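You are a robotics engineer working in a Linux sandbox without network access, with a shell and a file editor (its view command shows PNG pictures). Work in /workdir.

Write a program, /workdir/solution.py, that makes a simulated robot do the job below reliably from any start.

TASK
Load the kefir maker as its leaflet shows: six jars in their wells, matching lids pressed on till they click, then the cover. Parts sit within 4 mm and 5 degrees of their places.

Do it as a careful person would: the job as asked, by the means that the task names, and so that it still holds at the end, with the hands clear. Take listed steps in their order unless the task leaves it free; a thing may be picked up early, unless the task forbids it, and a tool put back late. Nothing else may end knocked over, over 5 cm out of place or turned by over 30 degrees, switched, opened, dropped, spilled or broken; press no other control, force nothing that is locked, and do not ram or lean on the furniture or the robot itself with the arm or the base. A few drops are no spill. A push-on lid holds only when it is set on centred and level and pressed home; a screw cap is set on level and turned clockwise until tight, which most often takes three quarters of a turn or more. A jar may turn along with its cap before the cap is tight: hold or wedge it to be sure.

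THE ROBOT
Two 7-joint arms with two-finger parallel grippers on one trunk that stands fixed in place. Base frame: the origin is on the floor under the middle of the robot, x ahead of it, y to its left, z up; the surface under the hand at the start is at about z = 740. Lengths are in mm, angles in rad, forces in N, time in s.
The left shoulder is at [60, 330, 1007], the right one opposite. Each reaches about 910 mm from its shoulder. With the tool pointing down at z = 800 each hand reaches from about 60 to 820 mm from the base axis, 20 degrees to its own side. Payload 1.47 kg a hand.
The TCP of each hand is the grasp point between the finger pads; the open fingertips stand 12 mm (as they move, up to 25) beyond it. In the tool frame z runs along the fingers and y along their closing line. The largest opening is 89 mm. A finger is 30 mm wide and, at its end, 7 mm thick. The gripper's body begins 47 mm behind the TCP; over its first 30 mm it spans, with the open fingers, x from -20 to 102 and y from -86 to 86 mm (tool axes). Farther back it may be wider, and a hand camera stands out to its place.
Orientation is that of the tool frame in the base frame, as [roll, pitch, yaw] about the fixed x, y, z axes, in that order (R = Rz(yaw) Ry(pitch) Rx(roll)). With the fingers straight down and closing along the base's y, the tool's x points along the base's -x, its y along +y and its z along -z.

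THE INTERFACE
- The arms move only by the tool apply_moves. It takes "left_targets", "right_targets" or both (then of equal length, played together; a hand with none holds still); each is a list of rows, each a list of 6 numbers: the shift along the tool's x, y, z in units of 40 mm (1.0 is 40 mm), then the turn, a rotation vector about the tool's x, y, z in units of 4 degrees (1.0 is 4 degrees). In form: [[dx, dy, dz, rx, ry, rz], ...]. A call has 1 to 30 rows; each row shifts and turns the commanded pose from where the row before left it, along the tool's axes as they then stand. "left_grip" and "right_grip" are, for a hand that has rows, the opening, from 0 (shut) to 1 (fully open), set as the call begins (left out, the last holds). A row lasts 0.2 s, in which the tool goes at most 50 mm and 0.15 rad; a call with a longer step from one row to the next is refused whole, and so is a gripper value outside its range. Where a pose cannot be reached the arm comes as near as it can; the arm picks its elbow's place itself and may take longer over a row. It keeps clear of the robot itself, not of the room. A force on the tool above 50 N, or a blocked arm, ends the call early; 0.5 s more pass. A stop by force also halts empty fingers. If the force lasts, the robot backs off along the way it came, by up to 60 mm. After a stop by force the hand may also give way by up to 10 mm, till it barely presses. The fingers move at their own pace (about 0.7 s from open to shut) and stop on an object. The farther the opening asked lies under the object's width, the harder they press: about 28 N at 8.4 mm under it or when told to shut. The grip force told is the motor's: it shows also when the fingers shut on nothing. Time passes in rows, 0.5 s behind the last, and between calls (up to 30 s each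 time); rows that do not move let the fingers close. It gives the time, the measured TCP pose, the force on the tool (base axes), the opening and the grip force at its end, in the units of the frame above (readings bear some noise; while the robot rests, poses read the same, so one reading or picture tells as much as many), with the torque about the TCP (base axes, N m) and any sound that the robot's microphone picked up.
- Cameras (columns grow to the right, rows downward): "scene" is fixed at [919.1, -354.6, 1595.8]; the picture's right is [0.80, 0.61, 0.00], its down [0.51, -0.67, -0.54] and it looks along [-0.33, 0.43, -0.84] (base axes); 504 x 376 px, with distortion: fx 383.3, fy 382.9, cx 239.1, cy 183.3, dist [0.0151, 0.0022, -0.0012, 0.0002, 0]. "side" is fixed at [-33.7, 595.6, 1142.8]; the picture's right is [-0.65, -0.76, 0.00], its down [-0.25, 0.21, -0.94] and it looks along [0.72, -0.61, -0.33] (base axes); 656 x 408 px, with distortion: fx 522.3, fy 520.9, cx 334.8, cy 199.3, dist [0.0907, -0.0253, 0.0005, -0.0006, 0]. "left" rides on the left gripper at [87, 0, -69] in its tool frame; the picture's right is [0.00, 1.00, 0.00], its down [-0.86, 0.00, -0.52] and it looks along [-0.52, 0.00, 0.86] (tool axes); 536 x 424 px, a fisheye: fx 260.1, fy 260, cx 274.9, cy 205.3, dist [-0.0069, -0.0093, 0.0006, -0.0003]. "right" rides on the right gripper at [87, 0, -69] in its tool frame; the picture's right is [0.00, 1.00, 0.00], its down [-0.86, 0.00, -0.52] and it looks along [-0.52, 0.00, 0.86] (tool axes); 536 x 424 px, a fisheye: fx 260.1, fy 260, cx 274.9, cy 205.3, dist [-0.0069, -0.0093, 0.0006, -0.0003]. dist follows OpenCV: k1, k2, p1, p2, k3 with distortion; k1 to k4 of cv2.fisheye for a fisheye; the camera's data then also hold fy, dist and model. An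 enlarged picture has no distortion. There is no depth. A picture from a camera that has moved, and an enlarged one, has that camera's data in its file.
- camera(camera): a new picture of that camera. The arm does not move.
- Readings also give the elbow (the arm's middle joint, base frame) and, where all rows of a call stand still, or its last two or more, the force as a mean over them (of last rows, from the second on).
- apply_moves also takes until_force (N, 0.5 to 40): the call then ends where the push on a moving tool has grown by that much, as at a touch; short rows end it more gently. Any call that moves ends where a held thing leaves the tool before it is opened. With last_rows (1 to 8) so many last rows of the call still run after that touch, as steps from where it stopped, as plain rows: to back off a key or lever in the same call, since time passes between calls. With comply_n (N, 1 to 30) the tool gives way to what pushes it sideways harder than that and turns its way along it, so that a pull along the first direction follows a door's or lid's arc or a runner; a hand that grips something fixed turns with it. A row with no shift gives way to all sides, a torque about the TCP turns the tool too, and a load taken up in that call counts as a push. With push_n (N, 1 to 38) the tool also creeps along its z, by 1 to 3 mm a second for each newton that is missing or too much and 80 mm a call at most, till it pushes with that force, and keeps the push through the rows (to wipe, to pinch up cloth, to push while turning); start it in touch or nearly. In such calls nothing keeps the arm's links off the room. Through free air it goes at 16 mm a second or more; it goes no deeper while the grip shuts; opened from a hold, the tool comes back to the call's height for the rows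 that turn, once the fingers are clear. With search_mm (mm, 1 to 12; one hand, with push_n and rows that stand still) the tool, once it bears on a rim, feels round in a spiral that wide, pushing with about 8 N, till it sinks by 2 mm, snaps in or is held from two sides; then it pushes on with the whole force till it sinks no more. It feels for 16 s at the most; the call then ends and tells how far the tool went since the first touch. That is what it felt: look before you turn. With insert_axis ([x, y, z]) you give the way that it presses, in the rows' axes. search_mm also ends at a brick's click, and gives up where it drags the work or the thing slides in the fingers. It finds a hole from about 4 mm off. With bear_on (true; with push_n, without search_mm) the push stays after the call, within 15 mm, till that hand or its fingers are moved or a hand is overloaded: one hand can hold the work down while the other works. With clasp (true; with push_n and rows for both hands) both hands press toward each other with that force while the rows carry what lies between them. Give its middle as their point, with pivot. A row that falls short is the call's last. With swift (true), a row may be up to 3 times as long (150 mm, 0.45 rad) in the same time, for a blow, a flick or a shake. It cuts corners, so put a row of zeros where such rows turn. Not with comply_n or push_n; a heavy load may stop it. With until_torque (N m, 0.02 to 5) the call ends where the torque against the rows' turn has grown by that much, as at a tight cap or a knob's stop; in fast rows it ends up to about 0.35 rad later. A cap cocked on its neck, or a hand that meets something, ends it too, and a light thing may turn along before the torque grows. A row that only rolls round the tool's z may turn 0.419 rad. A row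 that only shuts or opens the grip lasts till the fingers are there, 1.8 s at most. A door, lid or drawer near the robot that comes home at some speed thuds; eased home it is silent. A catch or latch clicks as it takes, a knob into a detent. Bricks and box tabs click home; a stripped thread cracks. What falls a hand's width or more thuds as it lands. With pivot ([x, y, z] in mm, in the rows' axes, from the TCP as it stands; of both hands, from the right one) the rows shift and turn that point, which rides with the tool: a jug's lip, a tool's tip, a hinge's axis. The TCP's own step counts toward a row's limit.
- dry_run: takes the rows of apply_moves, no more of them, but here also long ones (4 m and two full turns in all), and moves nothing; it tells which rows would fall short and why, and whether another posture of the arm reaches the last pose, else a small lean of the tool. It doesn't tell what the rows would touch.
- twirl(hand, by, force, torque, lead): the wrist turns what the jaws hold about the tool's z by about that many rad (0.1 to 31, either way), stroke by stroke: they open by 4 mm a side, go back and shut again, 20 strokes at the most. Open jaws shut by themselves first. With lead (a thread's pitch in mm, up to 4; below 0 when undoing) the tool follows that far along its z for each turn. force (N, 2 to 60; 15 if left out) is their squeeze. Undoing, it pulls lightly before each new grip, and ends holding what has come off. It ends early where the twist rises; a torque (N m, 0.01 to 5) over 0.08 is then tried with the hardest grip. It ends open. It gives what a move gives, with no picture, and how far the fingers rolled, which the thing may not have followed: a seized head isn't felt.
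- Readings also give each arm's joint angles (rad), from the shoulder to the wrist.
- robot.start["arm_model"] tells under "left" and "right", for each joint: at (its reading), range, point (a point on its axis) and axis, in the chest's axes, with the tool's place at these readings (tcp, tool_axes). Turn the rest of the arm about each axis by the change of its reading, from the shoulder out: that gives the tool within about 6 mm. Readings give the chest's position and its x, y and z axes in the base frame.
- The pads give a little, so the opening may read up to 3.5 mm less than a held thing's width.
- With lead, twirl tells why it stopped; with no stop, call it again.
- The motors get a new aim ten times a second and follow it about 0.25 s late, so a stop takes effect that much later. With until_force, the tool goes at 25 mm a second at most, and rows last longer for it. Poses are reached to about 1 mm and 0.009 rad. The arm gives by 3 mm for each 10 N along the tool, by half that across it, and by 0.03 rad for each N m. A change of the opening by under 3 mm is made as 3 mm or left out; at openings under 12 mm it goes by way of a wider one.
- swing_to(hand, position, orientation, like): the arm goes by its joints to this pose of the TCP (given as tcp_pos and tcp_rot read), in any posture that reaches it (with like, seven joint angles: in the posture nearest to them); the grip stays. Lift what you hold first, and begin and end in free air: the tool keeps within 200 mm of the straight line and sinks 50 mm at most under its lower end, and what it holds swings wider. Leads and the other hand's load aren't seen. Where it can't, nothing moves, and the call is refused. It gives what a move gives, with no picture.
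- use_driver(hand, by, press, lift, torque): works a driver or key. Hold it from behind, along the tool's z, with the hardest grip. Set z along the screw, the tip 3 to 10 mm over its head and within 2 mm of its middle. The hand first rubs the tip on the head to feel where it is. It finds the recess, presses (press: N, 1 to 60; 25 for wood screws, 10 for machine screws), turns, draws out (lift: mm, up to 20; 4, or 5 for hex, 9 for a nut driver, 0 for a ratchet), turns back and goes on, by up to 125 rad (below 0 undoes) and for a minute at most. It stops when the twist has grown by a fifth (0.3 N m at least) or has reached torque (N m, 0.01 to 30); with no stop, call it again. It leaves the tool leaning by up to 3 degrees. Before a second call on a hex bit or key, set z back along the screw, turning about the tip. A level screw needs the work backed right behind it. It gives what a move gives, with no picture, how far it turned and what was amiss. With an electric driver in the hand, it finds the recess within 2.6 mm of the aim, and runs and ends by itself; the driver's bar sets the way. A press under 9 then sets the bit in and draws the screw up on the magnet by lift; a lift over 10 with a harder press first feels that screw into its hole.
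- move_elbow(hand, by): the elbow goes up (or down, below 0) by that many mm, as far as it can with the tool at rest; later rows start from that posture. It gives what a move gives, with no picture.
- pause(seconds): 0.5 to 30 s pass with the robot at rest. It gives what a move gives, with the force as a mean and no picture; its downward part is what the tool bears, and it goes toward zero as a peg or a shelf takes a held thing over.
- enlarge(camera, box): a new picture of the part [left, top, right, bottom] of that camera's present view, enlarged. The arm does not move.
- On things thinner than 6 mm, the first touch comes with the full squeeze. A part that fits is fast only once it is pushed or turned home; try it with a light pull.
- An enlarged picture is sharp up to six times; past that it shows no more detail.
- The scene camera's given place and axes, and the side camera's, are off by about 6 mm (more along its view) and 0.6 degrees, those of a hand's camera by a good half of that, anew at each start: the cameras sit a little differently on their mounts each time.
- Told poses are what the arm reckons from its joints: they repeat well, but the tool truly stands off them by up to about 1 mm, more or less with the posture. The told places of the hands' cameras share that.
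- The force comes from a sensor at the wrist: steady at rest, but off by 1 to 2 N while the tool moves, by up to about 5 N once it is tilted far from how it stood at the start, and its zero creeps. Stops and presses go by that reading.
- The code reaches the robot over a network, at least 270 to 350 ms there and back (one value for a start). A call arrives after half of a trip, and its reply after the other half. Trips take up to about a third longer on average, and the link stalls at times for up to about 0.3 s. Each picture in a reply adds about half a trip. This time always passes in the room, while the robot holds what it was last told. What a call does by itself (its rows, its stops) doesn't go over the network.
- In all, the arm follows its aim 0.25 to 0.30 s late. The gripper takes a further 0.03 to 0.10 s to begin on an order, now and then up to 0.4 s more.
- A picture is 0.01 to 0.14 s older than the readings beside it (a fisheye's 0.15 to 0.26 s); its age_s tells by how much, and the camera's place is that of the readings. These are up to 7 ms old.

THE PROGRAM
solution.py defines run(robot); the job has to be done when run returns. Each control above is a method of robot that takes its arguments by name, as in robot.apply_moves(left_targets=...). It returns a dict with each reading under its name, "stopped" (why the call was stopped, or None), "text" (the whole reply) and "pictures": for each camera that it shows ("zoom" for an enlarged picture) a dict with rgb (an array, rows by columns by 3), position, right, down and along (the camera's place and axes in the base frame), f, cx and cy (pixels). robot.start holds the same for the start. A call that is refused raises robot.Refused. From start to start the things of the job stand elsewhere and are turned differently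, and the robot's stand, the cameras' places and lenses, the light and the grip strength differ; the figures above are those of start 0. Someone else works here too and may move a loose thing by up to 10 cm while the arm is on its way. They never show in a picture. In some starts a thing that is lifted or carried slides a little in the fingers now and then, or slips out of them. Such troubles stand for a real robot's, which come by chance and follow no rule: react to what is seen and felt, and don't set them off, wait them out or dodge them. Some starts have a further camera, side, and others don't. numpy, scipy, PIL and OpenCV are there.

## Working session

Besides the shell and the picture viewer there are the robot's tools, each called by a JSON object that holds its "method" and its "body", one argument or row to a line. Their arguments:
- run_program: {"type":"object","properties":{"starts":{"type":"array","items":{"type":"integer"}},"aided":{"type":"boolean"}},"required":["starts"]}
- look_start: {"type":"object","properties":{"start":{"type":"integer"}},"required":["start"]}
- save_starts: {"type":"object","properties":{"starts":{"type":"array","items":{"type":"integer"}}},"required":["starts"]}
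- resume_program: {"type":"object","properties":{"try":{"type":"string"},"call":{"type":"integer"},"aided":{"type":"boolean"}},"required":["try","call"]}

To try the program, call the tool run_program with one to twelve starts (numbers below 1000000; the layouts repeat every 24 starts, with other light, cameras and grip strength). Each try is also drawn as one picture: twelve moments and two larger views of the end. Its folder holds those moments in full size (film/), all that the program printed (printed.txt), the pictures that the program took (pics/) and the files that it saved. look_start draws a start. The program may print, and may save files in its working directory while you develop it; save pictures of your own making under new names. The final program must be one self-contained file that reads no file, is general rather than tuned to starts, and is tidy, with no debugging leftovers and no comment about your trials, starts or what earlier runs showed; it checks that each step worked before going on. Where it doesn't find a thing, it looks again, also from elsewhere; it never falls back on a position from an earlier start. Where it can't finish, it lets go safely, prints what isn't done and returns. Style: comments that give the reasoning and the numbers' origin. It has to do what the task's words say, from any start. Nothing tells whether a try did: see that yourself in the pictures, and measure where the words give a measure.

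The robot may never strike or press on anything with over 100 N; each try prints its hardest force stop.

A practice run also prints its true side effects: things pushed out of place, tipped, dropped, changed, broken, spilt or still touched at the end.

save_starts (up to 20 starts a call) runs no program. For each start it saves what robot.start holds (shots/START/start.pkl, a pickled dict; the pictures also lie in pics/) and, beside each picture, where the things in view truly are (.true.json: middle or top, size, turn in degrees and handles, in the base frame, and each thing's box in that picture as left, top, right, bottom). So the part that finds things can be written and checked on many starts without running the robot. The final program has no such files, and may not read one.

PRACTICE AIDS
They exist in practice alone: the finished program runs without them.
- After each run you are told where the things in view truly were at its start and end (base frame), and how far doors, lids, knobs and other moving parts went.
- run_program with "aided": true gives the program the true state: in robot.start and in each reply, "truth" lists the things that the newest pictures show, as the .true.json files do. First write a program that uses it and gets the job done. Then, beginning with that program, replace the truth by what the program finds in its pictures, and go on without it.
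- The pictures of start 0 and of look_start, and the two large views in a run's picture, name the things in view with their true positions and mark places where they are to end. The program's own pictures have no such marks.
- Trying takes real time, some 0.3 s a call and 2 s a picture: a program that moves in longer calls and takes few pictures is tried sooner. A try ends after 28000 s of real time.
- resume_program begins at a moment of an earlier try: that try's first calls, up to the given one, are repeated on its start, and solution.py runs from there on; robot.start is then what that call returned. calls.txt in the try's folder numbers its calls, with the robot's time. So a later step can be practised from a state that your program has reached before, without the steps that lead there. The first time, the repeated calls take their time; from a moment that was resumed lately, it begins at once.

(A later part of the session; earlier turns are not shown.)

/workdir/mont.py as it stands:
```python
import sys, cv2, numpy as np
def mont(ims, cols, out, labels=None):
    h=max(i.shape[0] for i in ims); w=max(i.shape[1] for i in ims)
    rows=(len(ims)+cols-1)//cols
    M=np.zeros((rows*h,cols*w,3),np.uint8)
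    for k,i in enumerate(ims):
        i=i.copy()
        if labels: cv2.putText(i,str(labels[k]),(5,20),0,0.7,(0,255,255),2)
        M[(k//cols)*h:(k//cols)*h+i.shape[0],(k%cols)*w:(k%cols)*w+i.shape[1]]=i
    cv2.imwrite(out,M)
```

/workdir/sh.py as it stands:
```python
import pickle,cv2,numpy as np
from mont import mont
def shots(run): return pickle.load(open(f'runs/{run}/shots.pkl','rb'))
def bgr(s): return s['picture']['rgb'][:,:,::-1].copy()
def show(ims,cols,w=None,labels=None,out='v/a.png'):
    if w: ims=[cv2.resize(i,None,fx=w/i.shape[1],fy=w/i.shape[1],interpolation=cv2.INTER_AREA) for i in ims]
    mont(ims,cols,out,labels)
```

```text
..............................................................................................................................................................................................................................................................................................................................................................................................................................................................................................................................................................................................................................................................................................................................................................................................................................................................................................................................................................................................................................................................................................................................................................................................................................................................................................................................................................................................................................................................................................................................................................................................................................................................................................................................................................................................................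.....................................................................................................................................................................................................................................................................................................................................................................................................................................................................................................................................................................................................................................................................................................................................................................................

start 29: the program ran to its end; ended at 70 s after 29 calls; force stops 0; side effects: none; picture: runs/012_start29/film.png
truly, at the start (base frame, mm): kefir maker middle [564.0, -134.0, 767.0], turned -99.0 degrees; kefir maker cover middle [787.0, 127.0, 782.0], turned -88.0 degrees; cherry kefir jar middle [536.0, -327.0, 775.0], turned -30.0 degrees; cherry kefir jar middle [762.0, -319.0, 775.0], turned 61.0 degrees; plain kefir jar middle [731.0, -209.0, 775.0], turned 43.0 degrees; plain kefir jar middle [829.0, -155.0, 775.0], turned -36.0 degrees; apricot kefir jar middle [625.0, -339.0, 775.0], turned 105.0 degrees; apricot kefir jar middle [724.0, -82.0, 775.0], turned -74.0 degrees; kefir jar lid middle [450.0, 197.0, 747.0], turned 19.0 degrees; kefir jar lid middle [559.0, 197.0, 747.0], turned 83.0 degrees; kefir jar lid middle [580.0, 105.0, 747.0], turned 91.0 degrees; kefir jar lid middle [639.0, 194.0, 747.0], turned 91.0 degrees; kefir jar lid middle [476.0, 107.0, 747.0], turned 173.0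 degrees; kefir jar lid middle [652.0, 62.0, 747.0], turned 90.0 degrees; corner post middle [510.0, -462.0, 797.0], turned -90.0 degrees; corner post middle [510.0, -504.0, 797.0], turned -90.0 degrees
truly, at the end (base frame, mm): kefir maker middle [564.0, -134.0, 767.0], turned -99.0 degrees; kefir maker cover middle [787.0, 127.0, 782.0], turned -88.0 degrees; cherry kefir jar middle [536.0, -327.0, 775.0], turned -30.0 degrees; cherry kefir jar middle [762.0, -319.0, 775.0], turned 61.0 degrees; plain kefir jar middle [731.0, -209.0, 775.0], turned 43.0 degrees; plain kefir jar middle [829.0, -155.0, 775.0], turned -36.0 degrees; apricot kefir jar middle [625.0, -339.0, 775.0], turned 105.0 degrees; apricot kefir jar middle [724.0, -82.0, 775.0], turned -74.0 degrees; kefir jar lid middle [450.0, 197.0, 747.0], turned 19.0 degrees; kefir jar lid middle [559.0, 197.0, 747.0], turned 83.0 degrees; kefir jar lid middle [580.0, 105.0, 747.0], turned 91.0 degrees; kefir jar lid middle [639.0, 194.0, 747.0], turned 91.0 degrees; kefir jar lid middle [476.0, 107.0, 747.0], turned 173.0 degrees; kefir jar lid middle [652.0, 62.0, 747.0], turned 90.0 degrees; corner post middle [510.0, -462.0, 797.0], turned -90.0 degrees; corner post middle [510.0, -504.0, 797.0], turned -90.0 degrees
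................................................................................................................................................................................................................................................................................................................................................................................................................................................................................................................................................................................................................................................................................................................................................................................................................................................................................................................................................................................................................................................................................................................................................................................................................................................................................................................................................................................................................................................................................................................................................................................................................................................................................................................................................................................................................................................................................................................................................................................................................................................................................................................................................................................................................................................................................................................................................................................................................................................................................................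...................................................................................................

start 30: the program ran to its end; ended at 76 s after 31 calls; force stops 0; side effects: none; picture: runs/012_start30/film.png
truly, at the start (base frame, mm): kefir maker middle [642.0, -8.0, 767.0], turned -89.0 degrees; kefir maker cover middle [831.0, 228.0, 782.0], turned -91.0 degrees; cherry kefir jar middle [470.0, -117.0, 775.0], turned -51.0 degrees; cherry kefir jar middle [875.0, -140.0, 775.0], turned 143.0 degrees; plain kefir jar middle [531.0, -229.0, 775.0], turned 113.0 degrees; plain kefir jar middle [847.0, 19.0, 775.0], turned 119.0 degrees; apricot kefir jar middle [630.0, -203.0, 775.0], turned -35.0 degrees; apricot kefir jar middle [744.0, -196.0, 775.0], turned 46.0 degrees; kefir jar lid middle [651.0, 239.0, 747.0], turned 102.0 degrees; kefir jar lid middle [624.0, 316.0, 747.0], turned 95.0 degrees; kefir jar lid middle [481.0, 79.0, 747.0], turned -175.0 degrees; kefir jar lid middle [702.0, 318.0, 747.0], turned 90.0 degrees; kefir jar lid middle [428.0, 210.0, 747.0], turned 61.0 degrees; kefir jar lid middle [702.0, 162.0, 747.0], turned 90.0 degrees; corner post middle [560.0, -362.0, 797.0], turned -90.0 degrees
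truly, at the end (base frame, mm): kefir maker middle [642.0, -8.0, 767.0], turned -89.0 degrees; kefir maker cover middle [831.0, 228.0, 782.0], turned -91.0 degrees; cherry kefir jar middle [470.0, -117.0, 775.0], turned -51.0 degrees; cherry kefir jar middle [875.0, -140.0, 775.0], turned 143.0 degrees; plain kefir jar middle [531.0, -229.0, 775.0], turned 113.0 degrees; plain kefir jar middle [847.0, 19.0, 775.0], turned 119.0 degrees; apricot kefir jar middle [630.0, -203.0, 775.0], turned -35.0 degrees; apricot kefir jar middle [744.0, -196.0, 775.0], turned 46.0 degrees; kefir jar lid middle [651.0, 239.0, 747.0], turned 102.0 degrees; kefir jar lid middle [624.0, 316.0, 747.0], turned 95.0 degrees; kefir jar lid middle [481.0, 79.0, 747.0], turned -175.0 degrees; kefir jar lid middle [702.0, 318.0, 747.0], turned 90.0 degrees; kefir jar lid middle [428.0, 210.0, 747.0], turned 61.0 degrees; kefir jar lid middle [702.0, 162.0, 747.0], turned 90.0 degrees; corner post middle [560.0, -446.0, 797.0], turned -90.0 degrees; corner post middle [560.0, -488.0, 797.0], turned -90.0 degrees
.............................................................................................................................................................................................................................................................................................................................................................................................................................................................................................................................................................................................................................................................................................................................................................................................................................................................................................................................................................................................................................................................................................................................................................................................................................................................................................................................................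......................................................................................................................................................................................................................................................................................................................................................................................................................................................................................................................................................................................................................................................................................................................................................................................................................................................................................................................................................................................................................................................................................................................................................................................................................................................

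start 31: the program ran to its end; ended at 74 s after 31 calls; force stops 0; side effects: none; picture: runs/012_start31/film.png
truly, at the start (base frame, mm): kefir maker middle [681.0, -76.0, 767.0], turned -179.0 degrees; kefir maker cover middle [796.0, 153.0, 782.0], turned -90.0 degrees; cherry kefir jar middle [399.0, -147.0, 775.0], turned 173.0 degrees; cherry kefir jar middle [453.0, -49.0, 775.0], turned -79.0 degrees; plain kefir jar middle [688.0, -237.0, 775.0], turned 36.0 degrees; plain kefir jar middle [836.0, -255.0, 775.0], turned -118.0 degrees; apricot kefir jar middle [499.0, -229.0, 775.0], turned -45.0 degrees; apricot kefir jar middle [858.0, -343.0, 775.0], turned 134.0 degrees; kefir jar lid middle [658.0, 141.0, 747.0], turned 75.0 degrees; kefir jar lid middle [484.0, 254.0, 747.0], turned -158.0 degrees; kefir jar lid middle [415.0, 167.0, 747.0], turned 13.0 degrees; kefir jar lid middle [659.0, 243.0, 747.0], turned 109.0 degrees; kefir jar lid middle [558.0, 169.0, 747.0], turned 95.0 degrees; kefir jar lid middle [439.0, 61.0, 747.0], turned 41.0 degrees; corner post middle [510.0, -412.0, 797.0], turned -90.0 degrees; corner post middle [510.0, -454.0, 797.0], turned -90.0 degrees
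truly, at the end (base frame, mm): kefir maker middle [681.0, -76.0, 767.0], turned -179.0 degrees; kefir maker cover middle [796.0, 153.0, 782.0], turned -90.0 degrees; cherry kefir jar middle [399.0, -147.0, 775.0], turned 173.0 degrees; cherry kefir jar middle [453.0, -49.0, 775.0], turned -79.0 degrees; plain kefir jar middle [688.0, -237.0, 775.0], turned 36.0 degrees; plain kefir jar middle [836.0, -255.0, 775.0], turned -118.0 degrees; apricot kefir jar middle [499.0, -229.0, 775.0], turned -45.0 degrees; apricot kefir jar middle [858.0, -343.0, 775.0], turned 134.0 degrees; kefir jar lid middle [658.0, 141.0, 747.0], turned 75.0 degrees; kefir jar lid middle [484.0, 254.0, 747.0], turned -158.0 degrees; kefir jar lid middle [415.0, 167.0, 747.0], turned 13.0 degrees; kefir jar lid middle [659.0, 243.0, 747.0], turned 109.0 degrees; kefir jar lid middle [558.0, 169.0, 747.0], turned 95.0 degrees; kefir jar lid middle [439.0, 61.0, 747.0], turned 41.0 degrees; corner post middle [510.0, -454.0, 797.0], turned -90.0 degrees; corner post middle [510.0, -412.0, 797.0], turned -90.0 degrees
.........................................................................................................................................................................................................................................................................................................................................................................................................................................................................................................................................................................................................................................................................................................................................................................................................................................................................................................................................................................................................................................................................................................................................................................................................................................................................................................................................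..........................................................................................................................................................................................................................................................................................................................................................................................................................................................................................................................................................................................................................................................................................................................................................................................................................................................................................................................................................................................................................................................................................................................................................................................................................................................

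start 32: the program ran to its end; ended at 75 s after 31 calls; force stops 0; side effects: none; picture: runs/012_start32/film.png
truly, at the start (base frame, mm): kefir maker middle [535.0, -24.0, 767.0], turned -92.0 degrees; kefir maker cover middle [740.0, 205.0, 782.0], turned -90.0 degrees; cherry kefir jar middle [840.0, -276.0, 775.0], turned 69.0 degrees; cherry kefir jar middle [718.0, -243.0, 775.0], turned -57.0 degrees; plain kefir jar middle [557.0, -265.0, 775.0], turned -99.0 degrees; plain kefir jar middle [796.0, -151.0, 775.0], turned -9.0 degrees; apricot kefir jar middle [760.0, -55.0, 775.0], turned 47.0 degrees; apricot kefir jar middle [688.0, 38.0, 775.0], turned 94.0 degrees; kefir jar lid middle [343.0, 265.0, 747.0], turned 155.0 degrees; kefir jar lid middle [497.0, 254.0, 747.0], turned 88.0 degrees; kefir jar lid middle [460.0, 163.0, 747.0], turned 153.0 degrees; kefir jar lid middle [575.0, 315.0, 747.0], turned 99.0 degrees; kefir jar lid middle [596.0, 239.0, 747.0], turned -90.0 degrees; kefir jar lid middle [605.0, 158.0, 747.0], turned 95.0 degrees; corner post middle [460.0, -362.0, 797.0], turned -90.0 degrees; corner post middle [460.0, -404.0, 797.0], turned -90.0 degrees
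truly, at the end (base frame, mm): kefir maker middle [535.0, -24.0, 767.0], turned -92.0 degrees; kefir maker cover middle [740.0, 205.0, 782.0], turned -90.0 degrees; cherry kefir jar middle [840.0, -276.0, 775.0], turned 69.0 degrees; cherry kefir jar middle [718.0, -243.0, 775.0], turned -57.0 degrees; plain kefir jar middle [557.0, -265.0, 775.0], turned -99.0 degrees; plain kefir jar middle [796.0, -151.0, 775.0], turned -9.0 degrees; apricot kefir jar middle [760.0, -55.0, 775.0], turned 47.0 degrees; apricot kefir jar middle [688.0, 38.0, 775.0], turned 94.0 degrees; kefir jar lid middle [343.0, 265.0, 747.0], turned 155.0 degrees; kefir jar lid middle [497.0, 254.0, 747.0], turned 88.0 degrees; kefir jar lid middle [460.0, 163.0, 747.0], turned 153.0 degrees; kefir jar lid middle [575.0, 315.0, 747.0], turned 99.0 degrees; kefir jar lid middle [596.0, 239.0, 747.0], turned -90.0 degrees; kefir jar lid middle [605.0, 158.0, 747.0], turned 95.0 degrees; corner post middle [460.0, -446.0, 797.0], turned -90.0 degrees; corner post middle [460.0, -488.0, 797.0], turned -90.0 degrees
...............................................................................................................................................................................................................................................................................................................................................................................................................................................................................................................................................................................................................................................................................................................................................................................................................................................................................................................................................................................................................................................................................................................................................................................................................................................................................................................................................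....................................................................................................................................................................................................................................................................................................................................................................................................................................................................................................................................................................................................................................................................................................................................................................................................................................................................................................................................................................................................................................................................................................................................................................................................................................................

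start 33: the program ran to its end; ended at 74 s after 31 calls; force stops 0; side effects: none; picture: runs/012_start33/film.png
truly, at the start (base frame, mm): kefir maker middle [540.0, -21.0, 767.0], turned -90.0 degrees; kefir maker cover middle [740.0, 205.0, 782.0], turned -90.0 degrees; cherry kefir jar middle [543.0, -211.0, 775.0], turned 0.0 degrees; cherry kefir jar middle [875.0, -237.0, 775.0], turned 28.0 degrees; plain kefir jar middle [453.0, -250.0, 775.0], turned -99.0 degrees; plain kefir jar middle [686.0, -189.0, 775.0], turned 28.0 degrees; apricot kefir jar middle [796.0, 0.0, 775.0], turned -86.0 degrees; apricot kefir jar middle [726.0, -280.0, 775.0], turned -82.0 degrees; kefir jar lid middle [427.0, 190.0, 747.0], turned 175.0 degrees; kefir jar lid middle [432.0, 292.0, 747.0], turned -98.0 degrees; kefir jar lid middle [400.0, 68.0, 747.0], turned 96.0 degrees; kefir jar lid middle [570.0, 319.0, 747.0], turned -176.0 degrees; kefir jar lid middle [510.0, 196.0, 747.0], turned 97.0 degrees; kefir jar lid middle [593.0, 178.0, 747.0], turned -96.0 degrees; corner post middle [460.0, -362.0, 797.0], turned -90.0 degrees; corner post middle [460.0, -404.0, 797.0], turned -90.0 degrees
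truly, at the end (base frame, mm): kefir maker middle [540.0, -21.0, 767.0], turned -90.0 degrees; kefir maker cover middle [740.0, 205.0, 782.0], turned -90.0 degrees; cherry kefir jar middle [543.0, -211.0, 775.0], turned 0.0 degrees; cherry kefir jar middle [875.0, -237.0, 775.0], turned 28.0 degrees; plain kefir jar middle [453.0, -250.0, 775.0], turned -99.0 degrees; plain kefir jar middle [686.0, -189.0, 775.0], turned 28.0 degrees; apricot kefir jar middle [796.0, 0.0, 775.0], turned -86.0 degrees; apricot kefir jar middle [726.0, -280.0, 775.0], turned -82.0 degrees; kefir jar lid middle [427.0, 190.0, 747.0], turned 175.0 degrees; kefir jar lid middle [432.0, 292.0, 747.0], turned -98.0 degrees; kefir jar lid middle [400.0, 68.0, 747.0], turned 96.0 degrees; kefir jar lid middle [570.0, 319.0, 747.0], turned -176.0 degrees; kefir jar lid middle [510.0, 196.0, 747.0], turned 97.0 degrees; kefir jar lid middle [593.0, 178.0, 747.0], turned -96.0 degrees; corner post middle [460.0, -446.0, 797.0], turned -90.0 degrees; corner post middle [460.0, -488.0, 797.0], turned -90.0 degrees
..............................................................................................................................................................................................................................................................................................................................................................................................................................................................................................................................................................................................................................................................................................................................................................................................................................................................................................................................................................................................................................................................................................................................................................................................................................................................................................................................................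.....................................................................................................................................................................................................................................................................................................................................................................................................................................................................................................................................................................................................................................................................................................................................................................................................................................................................................................................................................................................................................................................................................................................................................................................................................................................

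start 34: the program ran to its end; ended at 82 s after 35 calls; force stops 0; side effects: none; picture: runs/012_start34/film.png
truly, at the start (base frame, mm): kefir maker middle [506.0, -55.0, 767.0], turned -92.0 degrees; kefir maker cover middle [740.0, 155.0, 782.0], turned -90.0 degrees; cherry kefir jar middle [733.0, -134.0, 775.0], turned -109.0 degrees; cherry kefir jar middle [591.0, -313.0, 775.0], turned -90.0 degrees; plain kefir jar middle [347.0, -248.0, 775.0], turned 151.0 degrees; plain kefir jar middle [603.0, -226.0, 775.0], turned -96.0 degrees; apricot kefir jar middle [789.0, -52.0, 775.0], turned 166.0 degrees; apricot kefir jar middle [878.0, -282.0, 775.0], turned -159.0 degrees; kefir jar lid middle [553.0, 140.0, 747.0], turned 97.0 degrees; kefir jar lid middle [455.0, 260.0, 747.0], turned 173.0 degrees; kefir jar lid middle [497.0, -272.0, 747.0], turned 166.0 degrees; kefir jar lid middle [589.0, 244.0, 747.0], turned 86.0 degrees; kefir jar lid middle [430.0, 137.0, 747.0], turned 4.0 degrees; kefir jar lid middle [654.0, -35.0, 747.0], turned -113.0 degrees; corner post middle [460.0, -412.0, 797.0], turned -90.0 degrees; corner post middle [460.0, -454.0, 797.0], turned -90.0 degrees
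truly, at the end (base frame, mm): kefir maker middle [506.0, -55.0, 767.0], turned -92.0 degrees; kefir maker cover middle [740.0, 155.0, 782.0], turned -90.0 degrees; cherry kefir jar middle [733.0, -134.0, 775.0], turned -109.0 degrees; cherry kefir jar middle [591.0, -313.0, 775.0], turned -90.0 degrees; plain kefir jar middle [347.0, -248.0, 775.0], turned 151.0 degrees; plain kefir jar middle [603.0, -226.0, 775.0], turned -96.0 degrees; apricot kefir jar middle [789.0, -52.0, 775.0], turned 166.0 degrees; apricot kefir jar middle [878.0, -282.0, 775.0], turned -159.0 degrees; kefir jar lid middle [553.0, 140.0, 747.0], turned 97.0 degrees; kefir jar lid middle [455.0, 260.0, 747.0], turned 173.0 degrees; kefir jar lid middle [497.0, -272.0, 747.0], turned 166.0 degrees; kefir jar lid middle [589.0, 244.0, 747.0], turned 86.0 degrees; kefir jar lid middle [430.0, 137.0, 747.0], turned 4.0 degrees; kefir jar lid middle [654.0, -35.0, 747.0], turned -113.0 degrees; corner post middle [460.0, -454.0, 797.0], turned -90.0 degrees; corner post middle [460.0, -412.0, 797.0], turned -90.0 degrees
......................................................................................................................................................................................................................................................................................................................................................................................................................................................................................................................................................................................................................................................................................................................................................................................................................................................................................................................................................................................................................................................................................................................................................................................................................................................................................................................................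.............................................................................................................................................................................................................................................................................................................................................................................................................................................................................................................................................................................................................................................................................................................................................................................................................................................................................................................................................................................................................................................................................................................................................................................................................................................................

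start 35: the program ran to its end; ended at 73 s after 31 calls; force stops 0; side effects: none; picture: runs/012_start35/film.png
truly, at the start (base frame, mm): kefir maker middle [502.0, 35.0, 767.0], turned -6.0 degrees; kefir maker cover middle [738.0, 278.0, 782.0], turned -89.0 degrees; cherry kefir jar middle [759.0, -140.0, 775.0], turned 126.0 degrees; cherry kefir jar middle [516.0, -144.0, 775.0], turned 20.0 degrees; plain kefir jar middle [652.0, -208.0, 775.0], turned 29.0 degrees; plain kefir jar middle [713.0, 48.0, 775.0], turned -179.0 degrees; apricot kefir jar middle [390.0, -143.0, 775.0], turned 166.0 degrees; apricot kefir jar middle [794.0, -278.0, 775.0], turned 102.0 degrees; kefir jar lid middle [610.0, 278.0, 747.0], turned 90.0 degrees; kefir jar lid middle [385.0, 250.0, 747.0], turned 65.0 degrees; kefir jar lid middle [557.0, 206.0, 747.0], turned -3.0 degrees; kefir jar lid middle [545.0, 377.0, 747.0], turned -109.0 degrees; kefir jar lid middle [422.0, 355.0, 747.0], turned 54.0 degrees; kefir jar lid middle [471.0, 271.0, 747.0], turned -93.0 degrees; corner post middle [460.0, -312.0, 797.0], turned -90.0 degrees; corner post middle [460.0, -354.0, 797.0], turned -90.0 degrees
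truly, at the end (base frame, mm): kefir maker middle [502.0, 35.0, 767.0], turned -6.0 degrees; kefir maker cover middle [738.0, 278.0, 782.0], turned -89.0 degrees; cherry kefir jar middle [759.0, -140.0, 775.0], turned 126.0 degrees; cherry kefir jar middle [516.0, -144.0, 775.0], turned 20.0 degrees; plain kefir jar middle [652.0, -208.0, 775.0], turned 29.0 degrees; plain kefir jar middle [713.0, 48.0, 775.0], turned -179.0 degrees; apricot kefir jar middle [390.0, -143.0, 775.0], turned 166.0 degrees; apricot kefir jar middle [794.0, -278.0, 775.0], turned 102.0 degrees; kefir jar lid middle [610.0, 278.0, 747.0], turned 90.0 degrees; kefir jar lid middle [385.0, 250.0, 747.0], turned 65.0 degrees; kefir jar lid middle [557.0, 206.0, 747.0], turned -3.0 degrees; kefir jar lid middle [545.0, 377.0, 747.0], turned -109.0 degrees; kefir jar lid middle [422.0, 355.0, 747.0], turned 54.0 degrees; kefir jar lid middle [471.0, 271.0, 747.0], turned -93.0 degrees; corner post middle [460.0, -438.0, 797.0], turned -90.0 degrees; corner post middle [460.0, -396.0, 797.0], turned -90.0 degrees
.............................................................................................................................................................................................................................................................................................................................................................................................................................................................................................................................................................................................................................................................................................................................................................................................................................................................................................................................................................................................................................................................................................................................................................................................................................................................................................................................................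......................................................................................................................................................................................................................................................................................................................................................................................................................................................................................................................................................................................................................................................................................................................................................................................................................................................................................................................................................................................................................................................................................................................................................................................................................................................
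```

```bash
cd /workdir && cat > t1.py <<'E'
from sh import *
ims=[];lab=[]
for n in range(24,36):
    S=shots(f'012_start{n}')
    s=[s for s in S if s['tag']=='label'][0]; ims.append(bgr(s)); lab.append(f"{n} {s['side']}")
    o=[]
    for s in [s for s in S if s['tag']=='survey'][1::3]:
        im=s['picture']['rgb'].astype(float)
        for reg in (im[395:415,200:340],im[120:300,200:340]):
            c=np.median(reg.reshape(-1,3),0); l=np.log(c+4); o.append('%3d (%.2f %.2f)'%(c[1],l[0]-l[1],l[1]-l[2]))
    print(n,o)
show(ims,4,450,lab)
E
python3 t1.py
```

```text
24 ['188 (-0.07 0.01)', '105 (0.13 0.28)', '199 (-0.00 0.04)', '110 (0.23 0.31)']
25 ['172 (0.01 0.01)', ' 91 (0.22 0.28)', '168 (-0.02 0.02)', ' 93 (0.22 0.28)']
26 ['169 (0.03 0.04)', ' 99 (0.21 0.29)', '196 (-0.02 0.03)', '114 (0.18 0.24)']
27 ['160 (0.04 0.06)', ' 93 (0.23 0.33)', ' 92 (0.28 0.39)', ' 94 (0.24 0.31)']
28 ['167 (-0.02 -0.02)', ' 91 (0.23 0.22)', '193 (-0.01 -0.02)', '111 (0.23 0.21)']
29 ['131 (-0.00 0.03)', '114 (0.11 0.20)', '200 (-0.04 -0.01)', '107 (0.13 0.21)']
30 ['213 (0.08 0.07)', '124 (0.33 0.32)', '200 (-0.00 0.02)', '112 (0.21 0.26)']
31 ['213 (-0.04 0.01)', '122 (0.15 0.28)', '178 (-0.03 0.02)', '100 (0.13 0.25)']
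32 ['198 (0.03 0.05)', '118 (0.20 0.33)', '249 (-0.09 -0.01)', '142 (0.12 0.23)']
33 ['168 (0.02 0.08)', ' 97 (0.21 0.37)', '166 (0.02 0.07)', ' 88 (0.24 0.33)']
34 ['185 (0.01 0.08)', '106 (0.19 0.34)', '190 (0.03 0.10)', '103 (0.26 0.34)']
35 ['193 (-0.03 -0.03)', '109 (0.16 0.18)', '169 (-0.01 -0.01)', ' 94 (0.23 0.22)']
```

View /workdir/v/a.png

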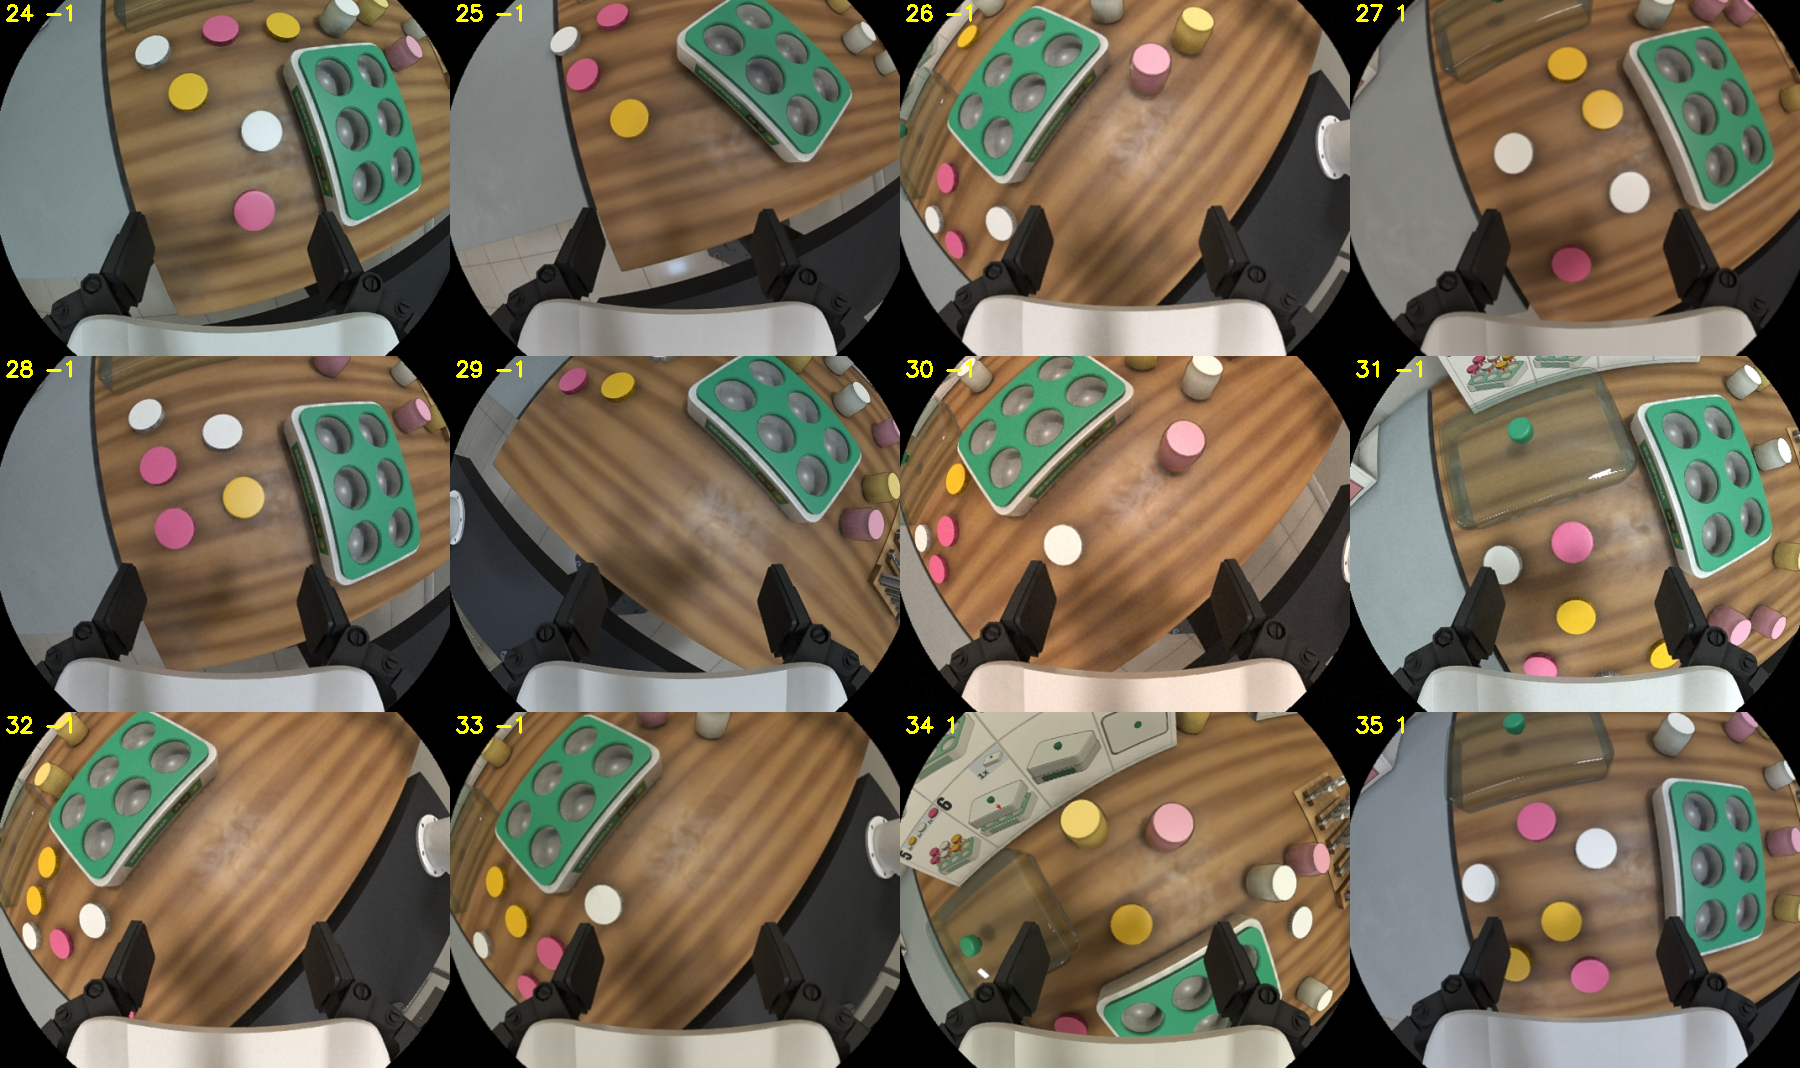

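```bash
cd /workdir && cat > t1.py <<'E'
from sh import *
ims=[]
for r in ('011_start1','011_start7'):
    S=shots(r)
    for tag in ('hover','place','after'):
        s=[s for s in S if s['tag']==tag and s['kind']=='cover'][-1]
        ims.append(cv2.resize(bgr(s)[:350,20:520],None,fx=1.25,fy=1.25,interpolation=cv2.INTER_CUBIC))
for n in (26,31,35):
    s=shots(f'012_start{n}')[1]; ims.append(cv2.resize(bgr(s)[0:210,120:420],None,fx=2.08,fy=2.08,interpolation=cv2.INTER_CUBIC))
show(ims,3)
E
python3 t1.py
```

```text
(no output)
```

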